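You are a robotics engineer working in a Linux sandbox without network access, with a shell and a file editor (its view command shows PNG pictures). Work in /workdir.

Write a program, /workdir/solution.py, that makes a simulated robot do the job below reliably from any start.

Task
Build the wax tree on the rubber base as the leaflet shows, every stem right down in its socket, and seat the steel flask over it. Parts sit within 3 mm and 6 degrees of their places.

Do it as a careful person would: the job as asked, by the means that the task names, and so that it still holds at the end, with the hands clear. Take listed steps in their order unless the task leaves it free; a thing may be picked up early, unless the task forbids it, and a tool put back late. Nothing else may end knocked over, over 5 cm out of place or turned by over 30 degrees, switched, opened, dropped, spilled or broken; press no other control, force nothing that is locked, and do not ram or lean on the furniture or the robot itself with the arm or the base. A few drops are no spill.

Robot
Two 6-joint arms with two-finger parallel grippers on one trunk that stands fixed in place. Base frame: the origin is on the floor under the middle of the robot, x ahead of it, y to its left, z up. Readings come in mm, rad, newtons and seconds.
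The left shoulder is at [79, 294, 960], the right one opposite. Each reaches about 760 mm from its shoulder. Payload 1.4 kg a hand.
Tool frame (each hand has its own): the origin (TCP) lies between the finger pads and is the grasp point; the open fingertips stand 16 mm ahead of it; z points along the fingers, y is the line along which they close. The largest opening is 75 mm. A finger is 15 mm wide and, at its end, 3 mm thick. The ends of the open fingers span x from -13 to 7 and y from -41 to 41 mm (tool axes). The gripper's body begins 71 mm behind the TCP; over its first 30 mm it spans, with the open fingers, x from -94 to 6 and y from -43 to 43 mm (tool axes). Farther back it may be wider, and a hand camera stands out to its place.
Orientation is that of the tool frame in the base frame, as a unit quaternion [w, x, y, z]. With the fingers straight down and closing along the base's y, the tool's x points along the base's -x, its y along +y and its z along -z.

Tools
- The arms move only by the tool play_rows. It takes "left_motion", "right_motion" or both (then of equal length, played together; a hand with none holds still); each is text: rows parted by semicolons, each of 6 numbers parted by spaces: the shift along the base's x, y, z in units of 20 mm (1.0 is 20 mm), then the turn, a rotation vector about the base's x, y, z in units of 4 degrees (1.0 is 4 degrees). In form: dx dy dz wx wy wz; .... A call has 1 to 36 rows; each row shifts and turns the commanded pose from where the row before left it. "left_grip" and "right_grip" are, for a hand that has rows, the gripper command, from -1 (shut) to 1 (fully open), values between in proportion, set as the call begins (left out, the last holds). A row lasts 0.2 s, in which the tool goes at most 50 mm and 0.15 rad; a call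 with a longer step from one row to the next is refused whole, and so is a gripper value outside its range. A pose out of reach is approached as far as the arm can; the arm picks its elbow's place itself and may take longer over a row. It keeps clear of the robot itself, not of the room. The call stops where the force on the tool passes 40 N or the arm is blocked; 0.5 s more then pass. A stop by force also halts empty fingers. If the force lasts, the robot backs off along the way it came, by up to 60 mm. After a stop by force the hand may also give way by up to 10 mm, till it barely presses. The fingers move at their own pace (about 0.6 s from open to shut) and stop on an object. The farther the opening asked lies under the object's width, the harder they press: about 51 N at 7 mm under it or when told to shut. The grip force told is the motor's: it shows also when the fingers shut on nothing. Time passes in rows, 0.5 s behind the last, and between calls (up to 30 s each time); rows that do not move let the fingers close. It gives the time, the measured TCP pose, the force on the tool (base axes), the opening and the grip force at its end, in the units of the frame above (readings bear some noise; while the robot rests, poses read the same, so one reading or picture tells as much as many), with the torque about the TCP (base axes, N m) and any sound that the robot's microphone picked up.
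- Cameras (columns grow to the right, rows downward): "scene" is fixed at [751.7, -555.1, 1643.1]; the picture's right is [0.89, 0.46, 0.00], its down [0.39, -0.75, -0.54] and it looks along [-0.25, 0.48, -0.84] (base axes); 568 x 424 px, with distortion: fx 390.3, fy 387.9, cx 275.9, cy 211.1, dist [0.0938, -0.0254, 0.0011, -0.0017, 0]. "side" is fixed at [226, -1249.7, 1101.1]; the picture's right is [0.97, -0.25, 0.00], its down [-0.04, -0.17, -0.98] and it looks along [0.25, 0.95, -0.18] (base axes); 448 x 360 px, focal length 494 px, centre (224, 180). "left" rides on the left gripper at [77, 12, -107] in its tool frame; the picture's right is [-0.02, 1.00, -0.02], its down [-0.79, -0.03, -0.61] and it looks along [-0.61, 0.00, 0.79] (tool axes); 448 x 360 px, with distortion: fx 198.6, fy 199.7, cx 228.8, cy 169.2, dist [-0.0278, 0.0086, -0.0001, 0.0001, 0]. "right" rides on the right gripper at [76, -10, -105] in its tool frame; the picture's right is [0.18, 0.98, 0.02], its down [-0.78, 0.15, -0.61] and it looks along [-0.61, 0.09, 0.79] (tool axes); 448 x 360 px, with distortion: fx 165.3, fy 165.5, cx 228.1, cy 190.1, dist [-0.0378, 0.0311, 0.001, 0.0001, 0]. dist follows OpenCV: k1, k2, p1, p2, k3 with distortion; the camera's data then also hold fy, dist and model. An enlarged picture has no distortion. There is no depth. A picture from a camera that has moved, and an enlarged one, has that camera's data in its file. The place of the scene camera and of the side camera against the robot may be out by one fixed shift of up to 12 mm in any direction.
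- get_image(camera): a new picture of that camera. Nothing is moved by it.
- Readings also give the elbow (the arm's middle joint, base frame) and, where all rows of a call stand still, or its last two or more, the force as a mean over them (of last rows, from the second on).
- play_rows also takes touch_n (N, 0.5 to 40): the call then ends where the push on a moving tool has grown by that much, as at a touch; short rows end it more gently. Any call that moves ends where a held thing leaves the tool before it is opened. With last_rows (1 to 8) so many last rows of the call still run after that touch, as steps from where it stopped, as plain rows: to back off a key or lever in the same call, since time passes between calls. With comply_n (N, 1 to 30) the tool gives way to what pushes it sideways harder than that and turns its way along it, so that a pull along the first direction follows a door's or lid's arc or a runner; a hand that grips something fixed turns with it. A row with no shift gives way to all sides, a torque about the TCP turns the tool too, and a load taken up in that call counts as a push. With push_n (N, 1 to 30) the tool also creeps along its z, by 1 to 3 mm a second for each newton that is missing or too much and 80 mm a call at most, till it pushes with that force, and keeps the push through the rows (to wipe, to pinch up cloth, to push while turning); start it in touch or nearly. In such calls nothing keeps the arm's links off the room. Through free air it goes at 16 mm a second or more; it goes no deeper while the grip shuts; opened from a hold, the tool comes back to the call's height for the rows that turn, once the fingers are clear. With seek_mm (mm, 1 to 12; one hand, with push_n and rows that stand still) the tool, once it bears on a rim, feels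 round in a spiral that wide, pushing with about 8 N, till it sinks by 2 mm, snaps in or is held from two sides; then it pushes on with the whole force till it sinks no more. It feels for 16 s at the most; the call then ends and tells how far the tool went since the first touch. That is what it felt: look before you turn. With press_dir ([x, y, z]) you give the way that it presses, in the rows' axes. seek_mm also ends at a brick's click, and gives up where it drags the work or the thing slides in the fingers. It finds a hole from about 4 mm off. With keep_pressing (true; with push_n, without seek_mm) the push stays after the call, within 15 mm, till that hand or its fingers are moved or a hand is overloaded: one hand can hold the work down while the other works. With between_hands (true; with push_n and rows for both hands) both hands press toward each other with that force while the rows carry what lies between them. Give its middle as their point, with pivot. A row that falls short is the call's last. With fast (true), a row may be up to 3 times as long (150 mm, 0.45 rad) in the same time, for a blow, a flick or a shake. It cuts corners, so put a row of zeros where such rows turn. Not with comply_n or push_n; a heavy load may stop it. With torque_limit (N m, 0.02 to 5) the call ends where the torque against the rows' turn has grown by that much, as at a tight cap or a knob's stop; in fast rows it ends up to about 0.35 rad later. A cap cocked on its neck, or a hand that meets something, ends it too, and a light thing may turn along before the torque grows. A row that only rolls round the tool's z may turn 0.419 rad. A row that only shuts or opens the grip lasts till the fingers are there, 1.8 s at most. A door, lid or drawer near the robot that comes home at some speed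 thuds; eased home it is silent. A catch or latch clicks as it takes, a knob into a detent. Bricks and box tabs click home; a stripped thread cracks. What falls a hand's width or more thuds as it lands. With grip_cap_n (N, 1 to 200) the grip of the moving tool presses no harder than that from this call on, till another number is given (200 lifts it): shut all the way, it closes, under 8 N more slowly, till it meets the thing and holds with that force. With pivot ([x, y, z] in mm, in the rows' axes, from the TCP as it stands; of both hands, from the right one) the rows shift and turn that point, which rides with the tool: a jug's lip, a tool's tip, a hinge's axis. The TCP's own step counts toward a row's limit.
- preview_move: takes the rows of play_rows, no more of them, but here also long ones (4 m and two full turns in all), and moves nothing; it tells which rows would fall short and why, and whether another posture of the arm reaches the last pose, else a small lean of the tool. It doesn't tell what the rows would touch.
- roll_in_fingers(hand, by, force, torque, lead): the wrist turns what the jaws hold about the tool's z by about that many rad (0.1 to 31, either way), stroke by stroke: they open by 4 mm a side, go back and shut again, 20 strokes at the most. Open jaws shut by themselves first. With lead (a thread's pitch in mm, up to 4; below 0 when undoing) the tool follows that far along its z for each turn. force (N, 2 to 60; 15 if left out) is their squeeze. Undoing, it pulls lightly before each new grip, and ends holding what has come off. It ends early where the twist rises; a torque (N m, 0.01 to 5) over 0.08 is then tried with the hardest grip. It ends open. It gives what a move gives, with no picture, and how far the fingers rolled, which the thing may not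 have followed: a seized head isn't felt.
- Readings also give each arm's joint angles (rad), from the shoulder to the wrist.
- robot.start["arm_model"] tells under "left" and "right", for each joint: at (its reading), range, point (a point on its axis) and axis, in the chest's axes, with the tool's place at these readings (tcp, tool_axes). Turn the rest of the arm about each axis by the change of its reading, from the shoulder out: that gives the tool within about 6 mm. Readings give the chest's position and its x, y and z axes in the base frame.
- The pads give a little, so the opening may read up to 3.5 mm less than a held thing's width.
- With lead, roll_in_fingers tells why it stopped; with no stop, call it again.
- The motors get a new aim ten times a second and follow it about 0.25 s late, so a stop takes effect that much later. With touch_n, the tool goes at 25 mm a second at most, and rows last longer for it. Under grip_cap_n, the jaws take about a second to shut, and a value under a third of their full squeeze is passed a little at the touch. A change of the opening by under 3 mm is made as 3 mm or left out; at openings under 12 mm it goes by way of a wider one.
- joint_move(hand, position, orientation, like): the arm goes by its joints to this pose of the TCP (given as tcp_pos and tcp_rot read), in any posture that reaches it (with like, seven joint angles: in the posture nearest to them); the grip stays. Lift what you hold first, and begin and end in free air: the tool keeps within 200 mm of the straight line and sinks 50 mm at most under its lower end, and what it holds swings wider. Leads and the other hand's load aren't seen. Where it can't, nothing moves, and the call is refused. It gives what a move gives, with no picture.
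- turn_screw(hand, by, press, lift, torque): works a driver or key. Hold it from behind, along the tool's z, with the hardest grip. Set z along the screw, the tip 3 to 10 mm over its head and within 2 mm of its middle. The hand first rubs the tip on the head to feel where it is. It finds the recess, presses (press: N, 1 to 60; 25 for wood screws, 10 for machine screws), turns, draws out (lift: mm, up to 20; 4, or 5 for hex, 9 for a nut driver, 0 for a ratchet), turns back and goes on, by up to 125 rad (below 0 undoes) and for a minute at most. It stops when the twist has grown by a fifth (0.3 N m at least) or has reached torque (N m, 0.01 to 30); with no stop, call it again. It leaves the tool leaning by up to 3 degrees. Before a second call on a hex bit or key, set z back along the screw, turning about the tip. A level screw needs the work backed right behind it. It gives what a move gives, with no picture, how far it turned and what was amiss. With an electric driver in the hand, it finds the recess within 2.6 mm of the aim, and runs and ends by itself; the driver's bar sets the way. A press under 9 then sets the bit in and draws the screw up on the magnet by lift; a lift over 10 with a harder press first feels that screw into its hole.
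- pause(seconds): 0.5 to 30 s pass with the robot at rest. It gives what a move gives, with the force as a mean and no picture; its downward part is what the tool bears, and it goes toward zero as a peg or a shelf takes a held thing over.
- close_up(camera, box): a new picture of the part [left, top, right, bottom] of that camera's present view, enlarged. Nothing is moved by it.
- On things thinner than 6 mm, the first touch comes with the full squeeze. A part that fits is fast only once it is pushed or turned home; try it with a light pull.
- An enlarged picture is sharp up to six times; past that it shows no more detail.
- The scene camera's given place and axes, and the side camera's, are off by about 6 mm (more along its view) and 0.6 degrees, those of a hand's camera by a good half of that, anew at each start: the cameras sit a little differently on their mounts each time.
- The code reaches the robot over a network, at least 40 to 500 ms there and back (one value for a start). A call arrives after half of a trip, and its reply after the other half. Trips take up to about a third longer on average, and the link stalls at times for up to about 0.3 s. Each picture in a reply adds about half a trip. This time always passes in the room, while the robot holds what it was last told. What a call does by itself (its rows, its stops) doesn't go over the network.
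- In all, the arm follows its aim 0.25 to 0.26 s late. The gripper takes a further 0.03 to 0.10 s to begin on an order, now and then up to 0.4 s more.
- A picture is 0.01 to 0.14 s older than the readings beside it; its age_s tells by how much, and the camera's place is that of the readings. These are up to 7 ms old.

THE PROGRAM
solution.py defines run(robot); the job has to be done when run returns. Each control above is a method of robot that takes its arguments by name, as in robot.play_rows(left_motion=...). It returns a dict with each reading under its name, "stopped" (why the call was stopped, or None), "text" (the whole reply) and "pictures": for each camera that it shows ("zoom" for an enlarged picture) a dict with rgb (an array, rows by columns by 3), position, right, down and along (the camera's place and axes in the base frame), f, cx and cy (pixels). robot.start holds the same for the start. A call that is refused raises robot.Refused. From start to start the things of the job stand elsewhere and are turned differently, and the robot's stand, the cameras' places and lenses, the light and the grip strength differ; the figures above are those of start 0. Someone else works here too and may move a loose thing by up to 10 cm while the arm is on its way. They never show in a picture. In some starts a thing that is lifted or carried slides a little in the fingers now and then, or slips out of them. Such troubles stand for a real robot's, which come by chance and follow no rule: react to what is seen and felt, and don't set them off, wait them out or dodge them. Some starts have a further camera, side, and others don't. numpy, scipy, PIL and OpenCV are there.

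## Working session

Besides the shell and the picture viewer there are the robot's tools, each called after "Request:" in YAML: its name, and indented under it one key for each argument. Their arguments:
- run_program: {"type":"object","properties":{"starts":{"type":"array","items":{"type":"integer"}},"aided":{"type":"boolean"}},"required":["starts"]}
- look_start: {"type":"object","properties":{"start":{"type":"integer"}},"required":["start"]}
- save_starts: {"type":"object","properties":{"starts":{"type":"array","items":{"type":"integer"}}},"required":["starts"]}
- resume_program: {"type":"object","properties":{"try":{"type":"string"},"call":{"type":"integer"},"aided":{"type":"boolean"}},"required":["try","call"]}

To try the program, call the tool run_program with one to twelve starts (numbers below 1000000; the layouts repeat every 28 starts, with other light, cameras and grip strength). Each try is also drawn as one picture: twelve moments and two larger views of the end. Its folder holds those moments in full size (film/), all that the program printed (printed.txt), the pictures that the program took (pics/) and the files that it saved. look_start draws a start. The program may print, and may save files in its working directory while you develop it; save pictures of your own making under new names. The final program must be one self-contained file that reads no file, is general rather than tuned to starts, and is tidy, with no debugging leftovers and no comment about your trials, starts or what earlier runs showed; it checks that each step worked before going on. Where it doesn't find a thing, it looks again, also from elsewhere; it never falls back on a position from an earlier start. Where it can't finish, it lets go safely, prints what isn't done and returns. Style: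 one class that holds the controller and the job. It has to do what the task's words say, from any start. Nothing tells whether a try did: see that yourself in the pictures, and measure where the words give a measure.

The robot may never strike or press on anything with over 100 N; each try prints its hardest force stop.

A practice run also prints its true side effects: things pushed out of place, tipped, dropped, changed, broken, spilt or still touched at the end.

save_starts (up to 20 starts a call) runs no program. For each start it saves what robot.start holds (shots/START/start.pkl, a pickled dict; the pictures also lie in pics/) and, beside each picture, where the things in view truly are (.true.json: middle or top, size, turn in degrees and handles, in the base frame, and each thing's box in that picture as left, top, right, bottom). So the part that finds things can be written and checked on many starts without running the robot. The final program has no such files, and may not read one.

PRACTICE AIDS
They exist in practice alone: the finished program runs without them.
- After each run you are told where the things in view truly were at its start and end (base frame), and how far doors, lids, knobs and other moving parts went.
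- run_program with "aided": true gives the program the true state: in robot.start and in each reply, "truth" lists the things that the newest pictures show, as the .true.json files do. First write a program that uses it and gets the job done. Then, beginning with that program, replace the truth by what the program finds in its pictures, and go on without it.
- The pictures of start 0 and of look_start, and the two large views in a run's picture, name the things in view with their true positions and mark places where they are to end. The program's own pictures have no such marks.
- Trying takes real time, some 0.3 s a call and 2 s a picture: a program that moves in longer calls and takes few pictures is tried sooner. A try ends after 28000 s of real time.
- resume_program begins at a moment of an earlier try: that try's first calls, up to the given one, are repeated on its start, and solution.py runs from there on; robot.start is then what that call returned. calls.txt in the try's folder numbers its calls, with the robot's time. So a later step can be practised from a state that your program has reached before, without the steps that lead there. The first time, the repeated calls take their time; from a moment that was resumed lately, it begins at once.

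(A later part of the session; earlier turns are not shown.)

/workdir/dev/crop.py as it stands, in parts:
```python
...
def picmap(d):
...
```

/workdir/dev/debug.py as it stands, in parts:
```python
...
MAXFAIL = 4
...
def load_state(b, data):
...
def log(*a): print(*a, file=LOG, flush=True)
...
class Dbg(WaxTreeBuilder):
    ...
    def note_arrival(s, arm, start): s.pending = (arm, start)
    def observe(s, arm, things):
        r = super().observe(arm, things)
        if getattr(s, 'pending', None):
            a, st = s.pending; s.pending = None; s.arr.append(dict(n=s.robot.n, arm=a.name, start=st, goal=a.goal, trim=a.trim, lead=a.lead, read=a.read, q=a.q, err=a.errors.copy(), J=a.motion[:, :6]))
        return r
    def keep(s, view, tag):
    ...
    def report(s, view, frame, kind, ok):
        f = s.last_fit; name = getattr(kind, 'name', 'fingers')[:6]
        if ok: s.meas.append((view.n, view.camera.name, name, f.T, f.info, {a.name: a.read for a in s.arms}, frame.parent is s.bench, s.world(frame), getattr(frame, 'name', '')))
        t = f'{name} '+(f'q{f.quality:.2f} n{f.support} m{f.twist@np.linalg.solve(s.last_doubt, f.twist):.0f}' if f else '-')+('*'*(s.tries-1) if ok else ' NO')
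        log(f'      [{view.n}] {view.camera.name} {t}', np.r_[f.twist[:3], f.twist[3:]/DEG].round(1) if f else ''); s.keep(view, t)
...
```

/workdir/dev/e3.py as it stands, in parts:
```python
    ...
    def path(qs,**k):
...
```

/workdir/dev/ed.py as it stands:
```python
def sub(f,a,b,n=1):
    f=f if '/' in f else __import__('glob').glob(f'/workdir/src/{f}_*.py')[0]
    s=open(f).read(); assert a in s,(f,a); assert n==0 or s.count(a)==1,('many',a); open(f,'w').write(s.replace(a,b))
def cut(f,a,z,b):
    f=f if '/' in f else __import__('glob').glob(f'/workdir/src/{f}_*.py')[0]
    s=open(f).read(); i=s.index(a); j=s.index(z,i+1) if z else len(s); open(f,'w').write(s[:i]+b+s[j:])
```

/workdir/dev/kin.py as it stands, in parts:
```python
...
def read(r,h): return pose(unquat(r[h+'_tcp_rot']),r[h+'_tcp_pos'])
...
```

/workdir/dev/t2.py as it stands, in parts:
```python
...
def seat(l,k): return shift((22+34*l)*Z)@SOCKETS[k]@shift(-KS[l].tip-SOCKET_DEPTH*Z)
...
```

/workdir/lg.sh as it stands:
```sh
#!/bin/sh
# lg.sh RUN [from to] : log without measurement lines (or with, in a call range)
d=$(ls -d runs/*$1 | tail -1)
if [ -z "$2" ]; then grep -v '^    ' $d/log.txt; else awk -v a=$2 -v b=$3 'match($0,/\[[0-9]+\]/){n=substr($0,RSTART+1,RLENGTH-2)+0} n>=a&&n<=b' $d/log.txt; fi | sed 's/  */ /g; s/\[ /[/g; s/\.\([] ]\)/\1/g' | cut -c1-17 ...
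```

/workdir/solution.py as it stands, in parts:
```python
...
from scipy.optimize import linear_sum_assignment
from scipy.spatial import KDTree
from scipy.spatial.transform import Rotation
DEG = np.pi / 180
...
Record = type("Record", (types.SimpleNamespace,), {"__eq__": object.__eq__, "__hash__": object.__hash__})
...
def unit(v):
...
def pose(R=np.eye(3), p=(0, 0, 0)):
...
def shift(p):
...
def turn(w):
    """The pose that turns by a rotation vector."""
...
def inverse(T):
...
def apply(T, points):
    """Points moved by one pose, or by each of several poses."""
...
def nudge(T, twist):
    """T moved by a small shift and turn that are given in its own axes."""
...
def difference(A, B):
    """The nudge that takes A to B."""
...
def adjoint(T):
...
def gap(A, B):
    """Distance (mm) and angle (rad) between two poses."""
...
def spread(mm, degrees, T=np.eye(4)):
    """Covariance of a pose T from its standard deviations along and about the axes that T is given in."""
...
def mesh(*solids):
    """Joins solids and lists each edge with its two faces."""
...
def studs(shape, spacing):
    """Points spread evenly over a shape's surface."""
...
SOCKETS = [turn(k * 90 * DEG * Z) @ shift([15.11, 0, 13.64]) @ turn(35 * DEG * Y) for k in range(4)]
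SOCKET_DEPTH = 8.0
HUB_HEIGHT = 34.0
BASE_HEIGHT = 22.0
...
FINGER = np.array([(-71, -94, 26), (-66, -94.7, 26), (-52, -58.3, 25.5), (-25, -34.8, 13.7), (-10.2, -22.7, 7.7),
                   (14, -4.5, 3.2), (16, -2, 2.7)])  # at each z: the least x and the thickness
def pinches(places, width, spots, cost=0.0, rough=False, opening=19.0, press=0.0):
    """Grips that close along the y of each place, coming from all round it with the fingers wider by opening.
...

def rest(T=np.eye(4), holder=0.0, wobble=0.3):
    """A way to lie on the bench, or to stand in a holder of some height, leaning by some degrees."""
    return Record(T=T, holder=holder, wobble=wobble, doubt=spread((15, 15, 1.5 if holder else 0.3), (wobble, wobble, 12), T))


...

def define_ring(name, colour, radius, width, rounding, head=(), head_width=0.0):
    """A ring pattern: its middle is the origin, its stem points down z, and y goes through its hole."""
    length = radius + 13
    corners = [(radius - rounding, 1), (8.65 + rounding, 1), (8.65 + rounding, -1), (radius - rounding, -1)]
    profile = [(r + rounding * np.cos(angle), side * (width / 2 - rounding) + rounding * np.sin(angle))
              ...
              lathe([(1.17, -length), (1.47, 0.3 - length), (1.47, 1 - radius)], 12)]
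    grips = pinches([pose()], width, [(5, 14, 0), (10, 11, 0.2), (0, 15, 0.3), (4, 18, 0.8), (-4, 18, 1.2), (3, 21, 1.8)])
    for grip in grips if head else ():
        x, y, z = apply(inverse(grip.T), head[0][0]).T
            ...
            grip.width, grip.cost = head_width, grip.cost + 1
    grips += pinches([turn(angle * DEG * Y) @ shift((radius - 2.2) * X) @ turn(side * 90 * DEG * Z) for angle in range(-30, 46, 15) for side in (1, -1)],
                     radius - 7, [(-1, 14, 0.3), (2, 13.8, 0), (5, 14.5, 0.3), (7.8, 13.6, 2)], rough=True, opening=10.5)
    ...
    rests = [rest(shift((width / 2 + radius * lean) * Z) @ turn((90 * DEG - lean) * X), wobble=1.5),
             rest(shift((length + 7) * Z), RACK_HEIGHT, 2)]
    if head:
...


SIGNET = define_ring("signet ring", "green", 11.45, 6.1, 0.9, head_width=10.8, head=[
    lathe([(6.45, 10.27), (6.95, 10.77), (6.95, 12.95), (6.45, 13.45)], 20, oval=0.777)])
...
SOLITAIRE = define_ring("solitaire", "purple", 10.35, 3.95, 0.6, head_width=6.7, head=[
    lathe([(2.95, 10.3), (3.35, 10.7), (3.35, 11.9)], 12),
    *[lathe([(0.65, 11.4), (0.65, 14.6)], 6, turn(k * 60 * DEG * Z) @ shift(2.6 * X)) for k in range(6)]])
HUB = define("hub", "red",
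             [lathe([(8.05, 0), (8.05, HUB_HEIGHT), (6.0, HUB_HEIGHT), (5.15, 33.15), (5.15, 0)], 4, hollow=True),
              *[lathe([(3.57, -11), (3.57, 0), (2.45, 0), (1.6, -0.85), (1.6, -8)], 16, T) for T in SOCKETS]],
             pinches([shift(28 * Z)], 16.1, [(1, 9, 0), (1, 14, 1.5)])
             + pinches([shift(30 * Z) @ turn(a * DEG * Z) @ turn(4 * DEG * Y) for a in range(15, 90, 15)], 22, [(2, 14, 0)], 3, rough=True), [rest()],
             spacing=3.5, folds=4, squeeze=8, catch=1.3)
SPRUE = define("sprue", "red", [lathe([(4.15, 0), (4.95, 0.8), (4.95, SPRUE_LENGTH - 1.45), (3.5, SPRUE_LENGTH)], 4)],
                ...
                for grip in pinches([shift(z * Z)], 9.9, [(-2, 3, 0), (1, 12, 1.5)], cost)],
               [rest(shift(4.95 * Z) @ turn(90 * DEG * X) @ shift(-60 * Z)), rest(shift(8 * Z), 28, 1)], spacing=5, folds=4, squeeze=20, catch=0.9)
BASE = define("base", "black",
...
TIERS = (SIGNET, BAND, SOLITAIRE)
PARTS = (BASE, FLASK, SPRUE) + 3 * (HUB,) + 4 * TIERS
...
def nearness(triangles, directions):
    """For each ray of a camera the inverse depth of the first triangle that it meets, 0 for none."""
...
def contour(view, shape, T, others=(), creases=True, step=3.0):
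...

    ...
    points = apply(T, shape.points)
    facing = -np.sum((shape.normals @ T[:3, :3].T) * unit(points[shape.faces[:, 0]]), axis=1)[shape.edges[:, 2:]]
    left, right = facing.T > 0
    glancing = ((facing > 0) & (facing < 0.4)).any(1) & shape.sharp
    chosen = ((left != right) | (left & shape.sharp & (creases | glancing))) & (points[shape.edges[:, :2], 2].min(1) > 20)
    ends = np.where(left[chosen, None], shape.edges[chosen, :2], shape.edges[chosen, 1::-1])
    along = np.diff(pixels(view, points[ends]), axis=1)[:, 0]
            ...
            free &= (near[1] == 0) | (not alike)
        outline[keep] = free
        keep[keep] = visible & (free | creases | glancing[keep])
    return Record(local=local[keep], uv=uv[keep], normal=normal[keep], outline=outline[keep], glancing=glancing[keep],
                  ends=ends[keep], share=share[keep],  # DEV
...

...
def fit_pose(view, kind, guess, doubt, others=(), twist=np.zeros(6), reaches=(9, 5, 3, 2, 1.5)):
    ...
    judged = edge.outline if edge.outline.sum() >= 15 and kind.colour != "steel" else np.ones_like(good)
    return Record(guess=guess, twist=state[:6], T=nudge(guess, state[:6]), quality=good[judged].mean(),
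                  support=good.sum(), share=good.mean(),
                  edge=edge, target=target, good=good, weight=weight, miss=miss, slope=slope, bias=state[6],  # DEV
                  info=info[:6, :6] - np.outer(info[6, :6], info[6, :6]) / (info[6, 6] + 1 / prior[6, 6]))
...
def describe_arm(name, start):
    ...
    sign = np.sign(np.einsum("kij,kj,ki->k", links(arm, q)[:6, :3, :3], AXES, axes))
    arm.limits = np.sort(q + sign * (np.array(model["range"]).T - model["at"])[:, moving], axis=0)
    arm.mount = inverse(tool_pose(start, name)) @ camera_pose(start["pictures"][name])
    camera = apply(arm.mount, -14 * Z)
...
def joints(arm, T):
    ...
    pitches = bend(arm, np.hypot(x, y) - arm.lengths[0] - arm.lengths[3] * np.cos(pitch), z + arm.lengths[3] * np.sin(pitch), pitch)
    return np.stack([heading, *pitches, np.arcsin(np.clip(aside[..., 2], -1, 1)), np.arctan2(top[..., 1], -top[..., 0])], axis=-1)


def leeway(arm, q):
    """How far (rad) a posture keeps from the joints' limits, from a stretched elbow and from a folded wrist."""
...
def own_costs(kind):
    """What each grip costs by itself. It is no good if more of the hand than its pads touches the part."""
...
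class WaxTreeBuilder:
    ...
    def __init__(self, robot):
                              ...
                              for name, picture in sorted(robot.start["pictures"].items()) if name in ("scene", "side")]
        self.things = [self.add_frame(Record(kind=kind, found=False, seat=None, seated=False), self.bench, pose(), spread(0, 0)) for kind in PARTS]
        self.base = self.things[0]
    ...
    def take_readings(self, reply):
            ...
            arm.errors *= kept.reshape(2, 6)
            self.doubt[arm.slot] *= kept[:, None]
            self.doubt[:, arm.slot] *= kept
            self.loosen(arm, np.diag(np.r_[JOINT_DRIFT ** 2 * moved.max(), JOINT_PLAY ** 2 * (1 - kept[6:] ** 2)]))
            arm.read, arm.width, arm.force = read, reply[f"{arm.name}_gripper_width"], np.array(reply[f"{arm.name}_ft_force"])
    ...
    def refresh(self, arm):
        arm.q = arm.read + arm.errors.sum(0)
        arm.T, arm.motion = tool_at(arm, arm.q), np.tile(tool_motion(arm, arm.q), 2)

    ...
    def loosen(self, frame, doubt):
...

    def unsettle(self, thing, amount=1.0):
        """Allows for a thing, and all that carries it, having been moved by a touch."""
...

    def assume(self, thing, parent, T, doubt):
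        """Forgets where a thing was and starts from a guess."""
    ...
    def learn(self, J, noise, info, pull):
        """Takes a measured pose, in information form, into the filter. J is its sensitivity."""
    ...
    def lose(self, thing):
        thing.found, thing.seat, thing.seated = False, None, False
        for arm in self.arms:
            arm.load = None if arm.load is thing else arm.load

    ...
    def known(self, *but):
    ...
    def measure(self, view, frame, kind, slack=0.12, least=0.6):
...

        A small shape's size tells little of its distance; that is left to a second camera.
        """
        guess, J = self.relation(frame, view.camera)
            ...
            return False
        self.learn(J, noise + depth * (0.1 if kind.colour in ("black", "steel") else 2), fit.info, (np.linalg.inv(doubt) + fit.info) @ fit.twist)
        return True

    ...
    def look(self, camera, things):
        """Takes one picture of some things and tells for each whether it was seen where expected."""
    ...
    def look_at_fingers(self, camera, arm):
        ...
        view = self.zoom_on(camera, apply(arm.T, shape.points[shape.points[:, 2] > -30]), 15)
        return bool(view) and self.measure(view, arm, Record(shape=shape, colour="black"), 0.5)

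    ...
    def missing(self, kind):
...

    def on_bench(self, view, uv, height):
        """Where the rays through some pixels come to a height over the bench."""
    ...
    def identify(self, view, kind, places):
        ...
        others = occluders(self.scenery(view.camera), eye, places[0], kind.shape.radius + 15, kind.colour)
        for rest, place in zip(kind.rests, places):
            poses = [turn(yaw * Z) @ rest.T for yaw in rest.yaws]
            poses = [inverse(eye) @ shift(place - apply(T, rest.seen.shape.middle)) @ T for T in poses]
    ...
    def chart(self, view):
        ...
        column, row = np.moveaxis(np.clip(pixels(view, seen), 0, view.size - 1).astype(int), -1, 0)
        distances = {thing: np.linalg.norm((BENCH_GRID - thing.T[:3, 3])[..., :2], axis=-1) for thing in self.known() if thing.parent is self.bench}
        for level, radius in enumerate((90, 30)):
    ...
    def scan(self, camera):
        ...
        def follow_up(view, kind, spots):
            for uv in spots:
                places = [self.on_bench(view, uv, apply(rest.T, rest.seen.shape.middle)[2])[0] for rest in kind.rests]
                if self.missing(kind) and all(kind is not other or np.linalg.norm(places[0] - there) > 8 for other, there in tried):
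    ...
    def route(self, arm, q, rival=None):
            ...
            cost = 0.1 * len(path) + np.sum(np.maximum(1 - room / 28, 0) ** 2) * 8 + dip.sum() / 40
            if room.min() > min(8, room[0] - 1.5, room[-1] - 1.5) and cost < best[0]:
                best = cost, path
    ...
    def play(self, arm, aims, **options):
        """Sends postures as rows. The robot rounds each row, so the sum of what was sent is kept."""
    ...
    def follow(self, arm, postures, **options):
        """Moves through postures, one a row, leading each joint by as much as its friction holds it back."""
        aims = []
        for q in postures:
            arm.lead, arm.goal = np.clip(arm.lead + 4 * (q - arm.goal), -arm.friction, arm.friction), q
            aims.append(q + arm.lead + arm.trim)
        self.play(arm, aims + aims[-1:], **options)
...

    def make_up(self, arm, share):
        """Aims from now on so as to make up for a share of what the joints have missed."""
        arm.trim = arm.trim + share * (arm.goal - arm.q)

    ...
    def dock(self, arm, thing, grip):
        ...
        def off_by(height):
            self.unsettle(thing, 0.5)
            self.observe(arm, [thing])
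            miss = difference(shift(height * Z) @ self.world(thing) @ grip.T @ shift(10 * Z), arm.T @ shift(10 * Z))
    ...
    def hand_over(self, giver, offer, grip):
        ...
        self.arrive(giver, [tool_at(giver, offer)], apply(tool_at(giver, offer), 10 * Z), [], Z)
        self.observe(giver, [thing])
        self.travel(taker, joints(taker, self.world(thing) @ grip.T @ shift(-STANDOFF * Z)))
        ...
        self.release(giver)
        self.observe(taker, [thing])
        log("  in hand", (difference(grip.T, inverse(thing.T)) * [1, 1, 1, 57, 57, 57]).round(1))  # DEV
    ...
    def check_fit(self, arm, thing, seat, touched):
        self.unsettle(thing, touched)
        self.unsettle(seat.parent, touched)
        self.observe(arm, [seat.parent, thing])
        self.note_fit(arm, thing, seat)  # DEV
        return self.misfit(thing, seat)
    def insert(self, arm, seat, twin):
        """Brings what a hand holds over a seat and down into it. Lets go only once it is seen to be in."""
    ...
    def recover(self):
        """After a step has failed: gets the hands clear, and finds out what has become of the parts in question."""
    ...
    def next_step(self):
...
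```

View /workdir/v/a.png

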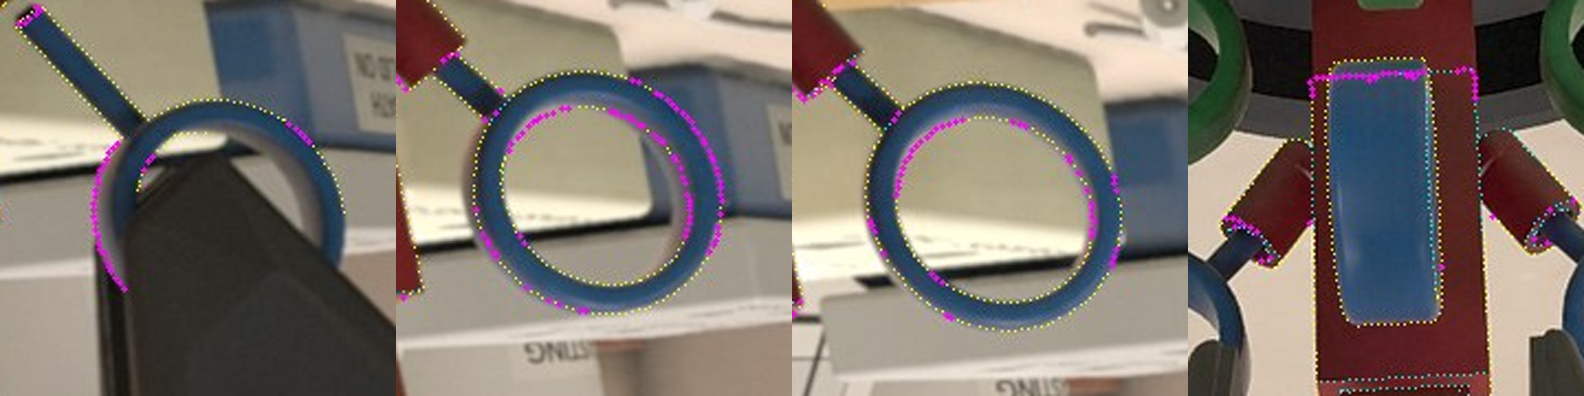

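```bash
cd /workdir
ls runs/029_start10; cat dev/fake.py; python3 - <<'E'
import pickle,numpy as np
np.set_printoptions(precision=2,suppress=True,linewidth=200)
for run,ns in(('10',(403,404,405,406,409,732,735,736,1152,1153,1184,1190)),('6',(1271,1272,1273,1274,1275,1342,1343,1345,1360))):
    st,T=pickle.load(open(f'runs/029_start{run}/tape.pkl','rb'))
    if run=='10': print(np.array(st['arm_model']['left']['range']).T)
    for n in ns:
        name,k,r=T[n-1]
        if name!='play_rows': continue
        a='left' if 'left_motion' in k else 'right'; o='left' if a=='right' else 'right'
        print(run,n,a,k[a+'_motion'].count(';')+1,np.array(r[a+'_joint angles']),r[a+'_tcp_pos'],r[o+'_tcp_pos'] if run=='6' else '')
E
```

```text
arr.pkl
calls.txt
cases.pkl
ck
film
film.pkl
film.png
log.txt
meas.pkl
pics
printed.txt
solution.py
tape.pkl
# offline builder with ideal perception, from surveyed states
exec(open('/workdir/dev/lib.py').read())
import glob,traceback
def log(*a):
    if VERB: print(*a,flush=True)
VERB=0
exec(compile(''.join(open(f).read() for f in sorted(glob.glob('/workdir/src/[e-y]_*.py'))),'cls','exec'))
def thaw(d,cls=WaxTreeBuilder):
    S,W=pickle.load(open(d+'/state.pkl','rb')); st=pickle.load(open(d+'/tape.pkl','rb'))[0]
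    b=cls(Record(start=st,n=0,Refused=KeyError)); b.doubt=S['doubt']
    for f,s in zip(b.frames,S['frames']):
        for k,v in s.items(): setattr(f,k,(None if v is None else b.frames[v]) if k=='parent' else f.kind.rests[1 if f.kind is SPRUE else v] if k=='rest' else v if v.ndim else v.item())
    for a in b.arms: b.refresh(a)
    for name,rgb,f,c,T,_ in W:
        cam=Record(parent=b.bench,T=T,slot=slice(0,6),motion=np.eye(6))
        b.chart(Record(image=cv2.GaussianBlur(cv2.resize(rgb,None,fx=2,fy=2).astype(np.float32),(0,0),.7),f=f,centre=c,size=2*np.array(rgb.shape[1::-1]),camera=cam))
    return b
def mapim(b):
    im=cv2.applyColorMap((255*np.sqrt(b.clutter/360)).astype(np.uint8),cv2.COLORMAP_JET); im[b.bare>0]=140; im[b.bare>1]=210; im=cv2.resize(im,None,fx=2,fy=2,interpolation=0)
    for t in b.known():
        i,j=cells(b.surface(t)); im[2*i,2*j]={'red':(0,0,255),'green':(0,120,0)}.get(t.kind.colour,(0,0,0))
    return im[::-1,::-1][20:,40:-40].copy()
class Fake(WaxTreeBuilder):
    reply={'left_gripper_force':0,'right_gripper_force':0}
    def play(s,arm,aims,**k):
        s.robot.n+=1; s.rows=getattr(s,'rows',0)+len(aims); arm.errors*=0; arm.trim=np.zeros(6); arm.read=np.array(arm.goal); s.refresh(arm)
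        if leeway(arm,arm.goal)<-.03: log('LIMIT',arm.name,arm.goal)
        g=k.get(arm.name+'_grip')
        if g is not None: arm.width=(g+1)*37.5 if g>-1 else s.closing
    def look(s,cam,things): s.robot.n+=1; return np.ones(len(things),bool)
    def grasp(s,arm,thing,grip): s.closing=grip.width; super().grasp(arm,thing,grip)
    def check_turn(s,t): pass
    def read_hole(s,c): return True
    def find_in_hand(s,a): return True
    def checkpoint(s):
        if s.failures>2: raise KeyError('gave up')
    def note_arrival(s,*a): pass
    def note_fit(s,*a): pass
    def slide(s,arm,T,pace=4): super().slide(arm,T,pace)
_d=open('/workdir/dev/debug.py').read(); exec(_d[_d.index('import io, zlib'):_d.index('LOG = open')])
def restore(run,n=None,cls=None):
    d=sorted(glob.glob(f'/workdir/runs/*{run}'))[-1]; N=sorted(int(f[:-4]) for f in os.listdir(d+'/ck')); n=N[0] if n is None else max(k for k in N if k<=n)
    b=(cls or Fake)(Record(start=pickle.load(open(d+'/tape.pkl','rb'))[0],n=n,Refused=KeyError)); load_state(b,open(f'{d}/ck/{n}.pkl','rb').read()); return b
[[-2.58 -1.54  0.    0.03 -1.54  0.03 -2.06]
 [ 3.02  2.06  0.    3.05  1.54  3.11  2.06]]
10 404 right 14 [ 0.37  0.79  0.    1.76  0.35  0.77 -1.18] [431.0, -59.0, 761.0] 
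10 409 right 21 [ 0.36  0.35  0.    2.86 -0.3   0.79 -1.17] [200.9, -152.0, 739.7] 
10 732 left 10 [0.04 1.16 0.   0.72 1.31 1.63 0.68] [529.3, 263.9, 811.3] 
10 735 right 23 [ 0.5   0.67  0.    1.43  0.6   0.78 -1.81] [482.6, 30.3, 901.3] 
10 736 left 21 [0.09 0.91 0.   0.81 1.53 1.49 0.78] [477.1, 219.3, 911.5] 
10 1153 left 36 [0.2  0.28 0.   1.15 1.52 1.43 0.08] [376.9, 208.1, 1064.3] 
10 1184 left 36 [0.22 0.85 0.   0.67 1.54 2.22 1.31] [532.5, 264.0, 974.9] 
10 1190 left 35 [0.22 0.85 0.   0.67 1.54 2.22 1.31] [531.7, 263.5, 973.9] 
6 1274 left 36 [ 0.27 -0.33  0.    1.78  1.38  1.56  0.2 ] [252.2, 235.6, 1057.1] [461.4, 160.6, 801.4]
6 1275 left 12 [0.29 0.09 0.   1.73 1.24 1.6  0.25] [320.3, 215.0, 978.5] [461.1, 158.7, 798.4]
6 1343 left 18 [0.22 0.2  0.   1.59 1.31 1.59 0.26] [343.1, 227.5, 981.4] [461.1, 158.5, 798.2]
6 1345 right 32 [0.9  1.16 0.   0.83 0.56 1.87 0.39] [463.5, 155.4, 797.3] [343.4, 227.5, 981.5]
6 1360 left 13 [0.23 0.14 0.   1.65 1.24 1.61 0.12] [345.2, 232.9, 981.9] [462.2, 155.4, 796.0]
```

```bash
cd /workdir && ./lg.sh 029_start10 385 412 | grep -v '^ \[' | cut -c1-120; python3 dev/tape.py 029_start10 385 412 | cut -c1-150; cat dev/lib.py | head -5
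```

```text
 dock [391] 0 [-1.8 0.7 -32.7] [1 -0 -0] F [0 0 -0]
 dock [394] 9 [5.8 10 1.7] [-1 0 1] F [-2 -2 1]
 dock [397] 9 [2.9 11.2 0 ] [-0 0 -0] F [-1 -1 0]
 dock [400] 9 [7.2 20.5 -2.7] [0 0 -0] F [0 0 1]
 dock [403] 9 [11.2 53.5 -8.7] [-0 0 0] F [-2 -1 1]
 dock [406] 9 [29.6 140.7 -21.3] [-0 -1 -1] F [-1 -1 1]
 dock [408] 9 [93.9 370.8 -56.5] [-0 1 1] F [-0 -1 1]
[409] !! ["right hand out of reach, approached as far as the arm can: row 1 (row 1: the arm would meet the robot's body;
TROUBLE [410] the right arm was stopped: row 1 (row 1: the arm would meet the robot's body; short by 40.0 mm and 0.0 rad
 ck [410]
costs [41 44] [43 41]
PICK signet ring [574 -0 741] right 4.4 [-0.5 0.7 0.5 5 9.2 14.5] pitch 45
 turn 3.54 0 3.54 1.76
385 play_rows right {'right_motion': 2, 'right_grip': -0.6} [700.3, [677.7, -207.9, 922.0], [-1.5, 0.0, 0.7], 13.9, 0.2]
386 play_rows left {'left_motion': 18} [705.0, [603.7, 129.3, 839.4], [0.2, 0.4, 1.3], 22.8, 0.0]
387 play_rows right {'right_motion': 16} [709.1, [567.5, -32.1, 781.4], [0.0, 0.0, -0.5], 13.9, 0.1]
392 play_rows right {'right_motion': 15} [716.7, [557.7, -15.0, 761.4], [-2.0, -2.0, 1.3], 13.9, 0.1]
395 play_rows right {'right_motion': 13} [721.4, [556.5, -14.4, 764.5], [-0.6, -0.7, 0.2], 13.9, 0.1]
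398 play_rows right {'right_motion': 13} [726.0, [547.7, -20.1, 763.3], [0.2, 0.1, 0.6], 13.9, 0.0]
401 play_rows right {'right_motion': 13} [730.6, [515.7, -30.1, 764.9], [-2.0, -1.0, 0.6], 13.9, 0.0]
404 play_rows right {'right_motion': 14} [735.4, [431.0, -59.0, 761.0], [-1.3, -1.1, 1.1], 13.9, 0.0]
407 play_rows right {'right_motion': 17} [740.8, [208.0, -149.1, 741.3], [-0.5, -0.6, 1.2], 13.9, 0.0]
409 play_rows right {'right_motion': 21} [742.5, [200.9, -152.0, 739.7], [0.5, -0.4, 1.2], 13.9, 0.0]
410 joint_move right {'hand': 'right'} [743.6, [200.9, -152.1, 739.7], [0.9, -0.5, -0.1], 13.9, 0.0]
411 play_rows right {'right_motion': 11} [746.7, [202.3, -152.0, 776.0], [0.2, 0.4, -1.6], 13.9, 0.1]
412 play_rows right {'right_motion': 2, 'right_grip': -0.6013333333333333} [748.2, [202.3, -152.0, 776.0], [0.3, 0.8, -1.8], 13.9, 0.1]
import sys,pickle,time,os; sys.path.insert(0,'/workdir/dev')
from mont import mont
for f in('a_geom','b_kinds','c_vision','d_arm'): exec(compile(open(f'/workdir/src/{f}.py').read(),f,'exec'))
np.set_printoptions(precision=2,suppress=True,linewidth=200)
def mkview(p):
```

```bash
cd /workdir && python3 - <<'E'
import pickle,numpy as np
np.set_printoptions(precision=3,suppress=True,linewidth=200)
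for a in pickle.load(open('runs/029_start10/arr.pkl','rb')):
    if 390<a['n']<410: print(a['n'],'goal',a['goal'],'trim',a['trim'],'q',a['q'])
print(a['err'])
E
```

```text
394 goal [ 0.343 -0.015 -0.044  1.373  0.772 -1.179] trim [ 0.022  0.033 -0.088  0.078  0.01   0.004] q [ 0.341 -0.099  0.147  1.283  0.779 -1.182]
397 goal [ 0.342 -0.014 -0.044  1.373  0.778 -1.181] trim [ 0.023  0.092 -0.222  0.141  0.005  0.006] q [ 0.344 -0.173  0.287  1.202  0.776 -1.18 ]
400 goal [ 0.341 -0.014 -0.043  1.371  0.78  -1.181] trim [ 0.021  0.204 -0.454  0.261  0.006  0.005] q [ 0.34  -0.276  0.501  1.091  0.776 -1.184]
403 goal [ 0.34  -0.014 -0.042  1.37   0.782 -1.181] trim [ 0.022  0.387 -0.835  0.457  0.009  0.007] q [ 0.342 -0.466  0.88   0.901  0.782 -1.176]
406 goal [ 0.34  -0.014 -0.042  1.37   0.783 -1.181] trim [ 0.021  0.704 -1.481  0.785  0.009  0.004] q [ 0.344 -0.771  1.518  0.557  0.797 -1.185]
408 goal [ 0.34  -0.014 -0.041  1.368  0.783 -1.181] trim [ 0.018  1.234 -2.573  1.354 -0.     0.007] q [ 0.338 -1.206  2.604 -0.074  0.777 -1.176]
[[-0.05  -0.009  0.04  -0.146  0.065 -0.104]
 [-0.001  0.    -0.    -0.002 -0.001 -0.002]]
```

```bash
cd /workdir
cat > dev/replay.py <<'E'
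# replay.py RUN [ck,ck|all] [v]: runs the present src from checkpoints on the taped replies, till the calls differ
import sys,os,glob,pickle,cv2,re,numpy as np
sys.path.insert(0,'/workdir/dev'); from crop import picmap
D=sorted(glob.glob(f'/workdir/runs/*{sys.argv[1]}'))[-1]; out='/workdir/runs/r'+D.split('/')[-1][:3]+'_s'+D.split('start')[-1]+'r'; os.makedirs(out,exist_ok=True); os.chdir(out)
exec(compile(''.join(open(f).read() for f in sorted(glob.glob('/workdir/src/[a-y]_*.py'))+['/workdir/dev/debug.py']),'/workdir/solution.py','exec'))
ST,TAPE=pickle.load(open(D+'/tape.pkl','rb')); PICS=picmap(D); N=sorted(int(f[:-4]) for f in os.listdir(D+'/ck'))
class Off(Exception): pass
class Player:
    start=ST; Refused=KeyError; n=0
    def __getattr__(s,name):
        def call(**k):
            if s.n>=len(TAPE): raise Off
            nm,kk,r=TAPE[s.n]
            if nm!=name or k.get('camera')!=kk.get('camera') or set(k)!=set(kk): raise Off
            s.n+=1
            if name=='close_up': r={'pictures':{'zoom':r['pictures']['zoom']|{'rgb':cv2.imread(PICS[s.n])[...,::-1].copy()}}}
            return r
        return call
b=Dbg(Player()); MAXFAIL=99; b.checkpoint=lambda:0
for n in (N if sys.argv[2]=='all' else [max(k for k in N if k<=int(x)) for x in sys.argv[2].split(',')]):
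    load_state(b,open(f'{D}/ck/{n}.pkl','rb').read()); b.robot.n=n; log(f'  ck [{n}]')
    try:
        if b.troubled: b.recover()
        b.next_step()
    except Off: log('TROUBLE off tape',b.robot.n)
    except RuntimeError as e: log(f'TROUBLE [{b.robot.n}]',e)
pickle.dump(b.film,open('film.pkl','wb')); print(out)
E
cat > /tmp/e.py <<'E'
exec(open('/workdir/dev/ed.py').read())
# ---- vision
sub('c','''    facing = -np.sum((shape.normals @ T[:3, :3].T) * unit(points[shape.faces[:, 0]]), axis=1)[shape.edges[:, 2:]]
    left, right = facing.T > 0
    glancing = ((facing > 0) & (facing < 0.4)).any(1) & shape.sharp
''','''    facing = -np.sum((shape.normals @ T[:3, :3].T) * unit(points[shape.faces[:, 0]]), axis=1)
    left, right = facing[shape.edges[:, 2:]].T > 0
    mirrors = (facing > 0) & (facing < 0.4)
    glancing = mirrors[shape.edges[:, 2:]].any(1) & shape.sharp
''')
sub('c','''        outline[keep] = free
''','''        outline[keep] = free
        glancing[keep] |= free & (nearness(points[shape.faces[mirrors & (facing < 0.3)]], probes[2 * keep.sum():]) > 0)
''')
sub('c','''    return Record(guess=guess, twist=state[:6], T=nudge(guess, state[:6]), quality=good[judged].mean(),
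                  support=good.sum(), share=good.mean(),
''','''    stem = good[judged & (edge.local[:, 2] < kind.stem)]  # it alone tells how a ring is turned
    return Record(guess=guess, twist=state[:6], T=nudge(guess, state[:6]), support=good.sum(), share=good.mean(),
                  quality=min(good[judged].mean(), 0.3 + (stem.sum() + 3) / (len(stem) + 3)),
                  stem=stem,  # DEV
''')
sub('f','Record(shape=shape, colour="black")','Record(shape=shape, colour="black", stem=-np.inf)')
sub('f','''        A small shape's size tells little of its distance; that is left to a second camera.
''','''        A small shape's size tells little of its distance, and a ring seen from the front little
        of its tilt; that is left to a second camera.
''')
sub('f','''        self.learn(J, noise + depth * (0.1 if kind.colour in ("black", "steel") else 2), fit.info, (np.linalg.inv(doubt) + fit.info) @ fit.twist)
''','''        noise += depth * (0.1 if kind.colour in ("black", "steel") else 2)
        if kind in TIERS and abs(unit(guess[:3, 3]) @ guess[:3, 1]) > 0.88:
            noise += spread(0, (8, 0, 8))
        self.learn(J, noise, fit.info, (np.linalg.inv(doubt) + fit.info) @ fit.twist)
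''')
# ---- kinds
sub('a','from scipy.spatial import KDTree','from scipy.spatial import ConvexHull, KDTree')
cut('b','def rest(','def define_ring(','''def rest(T=np.eye(4), holder=0.0, wobble=0.3, rise=0.3):
    """A way to lie on the bench, or to stand in a holder of some height, give or take some degrees and mm."""
    return Record(T=T, holder=holder, wobble=wobble, doubt=spread((15, 15, rise), (wobble, wobble, 12), T))


def falls(shape, twins):
    """The ways in which a part may come to lie when it is dropped, on the bench or on something low."""
    corners, hull, downs = shape.points[shape.faces], ConvexHull(shape.points), []
    centre = np.average(corners.sum(1) / 4, axis=0, weights=np.linalg.det(corners))
    for triangle, plane in zip(shape.points[hull.simplices], hull.equations):
        down = plane[:3]
        if np.all(np.linalg.lstsq((triangle - centre).T, down)[0] > -1e-6) and all((twins[:, :3, :3] @ other @ down).max() < 0.95 for other in downs):
            downs.append(down)
            yield rest(pose(Rotation.align_vectors([-Z], [down])[0].as_matrix(), (7 - plane[3]) * Z), wobble=8, rise=8)


def define(name, colour, solids, grips, rests, spacing, folds, squeeze, catch, length=0.0, play=None):
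    """A kind of part, with the ways to grip it and the ways in which it may lie on the bench.

    folds is its symmetry about z and squeeze the grip (N) that suits it. Its tip lies by length under
    its origin, and finds its way into a seat from as far off as catch. There it can still move by play.
    """
    shape, twins = mesh(*solids), np.array([turn(2 * np.pi * k / folds * Z) for k in range(folds)])
    kind = Record(name=name, colour=colour, shape=shape, studs=studs(shape, spacing), twins=twins, rests=rests, falls=list(falls(shape, twins)),
                  squeeze=squeeze, catch=catch, play=play, tip=-length * Z, stem=STEM_LENGTH - length - 1 if length else -np.inf,
                  grips=Record(**{key: np.array([vars(grip)[key] for grip in grips]) for key in vars(grips[0])}))
    for way in kind.rests + kind.falls:
        way.yaws = np.arange(0, 360 / (folds if abs(way.T[2, 2]) > 0.95 else 1), 15) * DEG
        hidden = np.array([-np.inf, -np.inf, way.holder - way.T[2, 3] if way.holder else -np.inf])
        way.seen = Record(colour=colour, stem=kind.stem, shape=mesh(*[(np.maximum(points, hidden + 0.01 * points * Z), faces) for points, faces in solids]))
    return kind


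def on_pad(points):
    """How far inside the edge of the pads some points of the tool's frame lie."""
    x, _, z = np.transpose(points)
    return np.min([7 - x, 0.8 * (x - np.interp(z, *FINGER.T[:2])), 16 - z, z + 10], axis=0)


''')
sub('b','SOCKET_DEPTH = 8.0\n','SOCKET_DEPTH = 7.5\nSTEM_LENGTH = 13.0\n')
sub('b','length = radius + 13','length = radius + STEM_LENGTH')
cut('b','    for grip in grips if head else ():','    grips += pinches([turn(angle','''    if head:  # a head that is caught by the pads' edge is shot out like a pip
        depths = [on_pad(apply(inverse(grip.T), head[0][0])) for grip in grips]
        grips = ([grip for grip, depth in zip(grips, depths) if depth.max() < -2]
                 + [Record(**vars(grip) | {"width": head_width}) for grip, depth in zip(grips, depths) if depth.mean() > 3.3])
''')
sub('b','[(5, 14, 0), (10, 11, 0.2), (0, 15, 0.3),','[(5, 14, 0), (10, 11, 0.2), (2.5, 13, 0.1), (0, 15, 0.3),')
sub('b','RACK_HEIGHT, 2)]','RACK_HEIGHT, 2, 1.5)]')
sub('b','spacing=3.5, folds=4, squeeze=8, catch=1.3)','spacing=3.5, folds=4, squeeze=8, catch=1.3, play=spread(0.15, (0.5, 0.5, 1.5)))')
sub('b','rest(shift(8 * Z), 28, 1)], spacing=5, folds=4, squeeze=20, catch=0.9)','rest(shift(8 * Z), 28, 1, 1.5)],\n               spacing=5, folds=4, squeeze=20, catch=0.9, play=spread((0.2, 0.2, 0.4), 1.2))')
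# ---- belief
cut('e','    def unsettle(','    def assume(','''    def fade(self, frame, kept, doubt):
        """Keeps only a share of what is known of a frame's small errors, and makes up for that with fresh doubt."""
        self.doubt[frame.slot] *= kept[:, None]
        self.doubt[:, frame.slot] *= kept
        self.loosen(frame, doubt)

    def unsettle(self, thing, amount=1.0):
        """Allows for a thing, and all that carries it, having been moved by a touch."""
        if thing.parent is self.bench:
            loose = thing.rest.wobble >= 1
            self.loosen(thing, amount ** 2 * spread((0.8, 0.8, 0.1 * loose), (0.6 * loose, 0.6 * loose, 40 / thing.kind.shape.radius), thing.T))
        elif thing.parent in self.arms:
            lever = adjoint(inverse(thing.T) @ shift(8 * Z))
            self.loosen(thing, amount ** 2 * lever @ spread((0.4, 0.15, 0.4), (0.6, 1.5, 0.6)) @ lever.T)
        elif thing.seated and thing.kind.play is not None:
            kept, place = np.exp(-amount ** 2 / 4), min(thing.seat.T @ thing.kind.twins, key=lambda T: gap(T, thing.T)[1])
            thing.T = nudge(place, kept * difference(place, thing.T))
            self.fade(thing, np.full(6, kept), (1 - kept ** 2) * thing.kind.play)
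        else:
            lever = adjoint(shift(thing.kind.tip + 4 * Z))
            self.loosen(thing, amount ** 2 * lever @ spread((0.2, 0.2, 0.5), (1.5, 2.5, 1.2) if thing.kind in TIERS else 0.5) @ lever.T)
        if thing.parent in self.things:
            self.unsettle(thing.parent, amount)

''')
sub('e','''            self.doubt[arm.slot] *= kept[:, None]
            self.doubt[:, arm.slot] *= kept
            self.loosen(arm, np.diag(''','''            self.fade(arm, kept, np.diag(''')
sub('e','''        arm.q = arm.read + arm.errors.sum(0)
''','''        arm.q, arm.limits = arm.read + arm.errors.sum(0), arm.ends + arm.errors[0]
        arm.limits[0, 2] = max(arm.limits[0, 2], arm.ends[0, 2])
''')
sub('d','''    arm.limits = np.sort(q + sign * (np.array(model["range"]).T - model["at"])[:, moving], axis=0)
''','''    arm.limits = arm.ends = np.sort(q + sign * (np.array(model["range"]).T - model["at"])[:, moving], axis=0)
    arm.ends[0, 2] = max(arm.ends[0, 2], 0.03)
''')
sub('e','found=False, seat=None, seated=False)','found=False, fell=False, seat=None, seated=False)')
sub('e','''        thing.found, thing.seat, thing.seated = False, None, False
''','''        thing.found, thing.seat, thing.seated = False, None, False
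        thing.fell |= thing.parent is not self.bench
''')
# ---- moving
sub('g','''        aims = []
        for q in postures:
''','''        if leeway(arm, np.array(postures)).min() < min(-0.1, leeway(arm, arm.goal) - 0.03):
            raise RuntimeError(f"the {arm.name} arm does not reach that far")
        aims = []
        for q in postures:
''')
sub('g','aims.append(q + arm.lead + arm.trim)','aims.append(np.clip(q + arm.lead + arm.trim, arm.ends[0] + 0.015, arm.ends[1] - 0.015))')
sub('g','if room.min() > min(8, room[0] - 1.5, room[-1] - 1.5) and cost < best[0]:','if room.min() > min(8, room[0] - 1.5, max(room[-1], 0) - 1.5) and cost < best[0]:')
sub('h','arm.trim = arm.trim + share * (arm.goal - arm.q)','arm.trim = np.clip(arm.trim + share * (arm.goal - arm.q), -arm.errors[0] - 0.13, -arm.errors[0] + 0.13)')
# ---- hand
cut('h','    def observe(','    def make_up(','''    def observe(self, arm, thing, marks=()):
        """Looks at a part with both hands' cameras, and at the parts that mark its seat. It has to show, and so has one of those."""
        things = [*marks, thing]
        *marked, seen = self.look(arm.camera, things) | self.look(arm.other.camera, things)
        lacking = [thing] * (not seen) + list(marks[-1:]) * (not any(marked))
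        if lacking:
            self.doubted += lacking
            raise RuntimeError(f"the {lacking[0].kind.name} is not where it was")

''')
sub('h','self.observe(arm, [thing])','self.observe(arm, thing)',0)
sub('h','self.observe(giver, [thing])','self.observe(giver, thing)')
sub('h','self.observe(taker, [thing])','self.observe(taker, thing)')
sub('h','''        self.unsettle(thing, touched)
        self.unsettle(seat.parent, touched)
        self.observe(arm, [seat.parent, thing])
''','''        hubs = [hub for hub in self.things if hub.kind is HUB and hub.seated]
        self.unsettle(thing, touched)
        self.unsettle(seat.parent, touched)
        self.observe(arm, thing, (hubs or [self.base]) * (thing.kind is HUB) + [seat.parent])
''')
# ---- look
sub('f','''        for rest, place in zip(kind.rests, places):
''','''        for rest, place in zip(self.rests(kind), places):
''')
sub('f','''[0] for rest in kind.rests]''','''[0] for rest in self.rests(kind)]''')
sub('f','''    def on_bench(''','''    def rests(self, kind):
        return kind.rests + kind.falls * any(thing.fell for thing in self.missing(kind))

    def on_bench(''')
sub('f','''for thing in self.known() if thing.parent is self.bench}''','''
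                     for thing in self.known() if thing.parent is self.bench and not thing.fell}''')
sub('f','''axis=-1) 
''','''axis=-1)
''')
s=open('/workdir/dev/debug.py').read()
s=s.replace('''def observe(s, arm, things):
        r = super().observe(arm, things)''','''def observe(s, arm, *things):
        r = super().observe(arm, *things)''').replace("n{f.support} m{","n{f.support} s{f.stem.sum()}/{len(f.stem)} m{")
open('/workdir/dev/debug.py','w').write(s)
E
python3 /tmp/e.py && export OMP_NUM_THREADS=1 OPENBLAS_NUM_THREADS=1 && python3 - <<'E'
exec(open('/workdir/dev/lib.py').read())
import scipy; print(np.__version__,scipy.__version__)
for K in set(PARTS): print(K.name,len(K.grips.T),[(-r.T[2,:3]).round(2).tolist()+[round(r.T[2,3]-7,1)] for r in K.falls])
for K in (SIGNET,SOLITAIRE):
    g=K.grips; print(K.name,[(tuple(inverse(T)[[0,2],3].round().astype(int).tolist()),int(round(np.arctan2(inverse(T)[0,2],-inverse(T)[2,2])/DEG))) for T,w,r,c in zip(g.T,g.width,g.rough,own_costs(K)) if not r and w>6.5 and c<np.inf])
E
```

```text
2.3.5 1.16.1
solitaire 2235 [[-0.0, -1.0, -0.05, np.float64(2.7)], [0.92, -0.0, -0.39, np.float64(10.3)], [0.0, -0.0, 1.0, np.float64(14.6)], [-0.0, -0.0, -1.0, np.float64(23.4)]]
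wide band 2304 [[0.71, -0.0, 0.71, np.float64(10.9)], [0.91, -0.0, -0.41, np.float64(10.9)], [-0.38, -0.0, 0.92, np.float64(10.9)], [0.0, -0.26, 0.97, np.float64(11.4)], [-0.0, -0.0, -1.0, np.float64(23.9)], [-0.0, 1.0, -0.0, np.float64(3.9)]]
hub 252 [[0.7, 0.7, 0.12, np.float64(15.4)], [0.69, 0.69, -0.2, np.float64(11.1)], [0.91, 0.23, 0.33, np.float64(20.5)], [0.8, 0.2, -0.56, np.float64(8.1)], [0.23, 0.91, 0.33, np.float64(20.5)], [0.2, 0.8, -0.56, np.float64(8.1)], [0.0, -0.0, 1.0, np.float64(34.0)], [-0.0, -0.0, -1.0, np.float64(0.0)], [0.0, 0.58, -0.81, np.float64(4.7)]]
base 432 [[0.77, 0.63, -0.0, np.float64(56.0)], [-0.0, -1.0, -0.0, np.float64(56.0)], [0.47, 0.88, -0.0, np.float64(56.0)], [-0.0, -0.0, -1.0, np.float64(-0.8)], [0.0, -0.0, 1.0, np.float64(22.0)]]
sprue 216 [[-0.0, -1.0, -0.0, np.float64(4.9)], [-0.0, -0.0, -1.0, np.float64(0.0)], [0.0, -0.0, 1.0, np.float64(121.0)]]
flask 72 [[1.0, -0.0, -0.0, np.float64(50.0)], [-0.0, -0.0, -1.0, np.float64(0.0)], [0.0, -0.0, 1.0, np.float64(150.0)]]
signet ring 2209 [[-0.92, 0.0, 0.39, np.float64(11.4)], [0.0, 0.99, -0.11, np.float64(4.2)], [-0.0, -0.0, -1.0, np.float64(24.4)], [0.0, -0.0, 1.0, np.float64(13.4)]]
signet ring [((10, 11), -80), ((10, 11), -70), ((10, 11), -60), ((5, 14), -50), ((10, 11), -50), ((2, 13), -50), ((5, 14), -40), ((10, 11), -40), ((2, 13), -40), ((5, 14), -30), ((3, 13), -30), ((0, 15), -30), ((5, 14), -20), ((2, 13), -20), ((0, 15), -20), ((4, 18), -20), ((5, 14), -10), ((2, 13), -10), ((0, 15), -10), ((2, 13), 0), ((0, 15), 0), ((-4, 18), 0), ((0, 15), 10), ((-4, 18), 10), ((-4, 18), 20), ((-4, 18), 30)]
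solitaire [((10, 11), -90), ((10, 11), -80), ((10, 11), -70), ((5, 14), -60), ((10, 11), -60), ((5, 14), -50), ((10, 11), -50), ((2, 13), -50), ((5, 14), -40), ((10, 11), -40), ((2, 13), -40), ((4, 18), -40), ((5, 14), -30), ((3, 13), -30), ((0, 15), -30), ((4, 18), -30), ((5, 14), -20), ((2, 13), -20), ((0, 15), -20), ((4, 18), -20), ((3, 21), -20), ((5, 14), -10), ((2, 13), -10), ((0, 15), -10), ((4, 18), -10), ((3, 21), -10), ((2, 13), 0), ((0, 15), 0), ((-4, 18), 0), ((3, 21), 0), ((0, 15), 10), ((-4, 18), 10), ((-4, 18), 20), ((-4, 18), 30), ((-4, 18), 40)]
```

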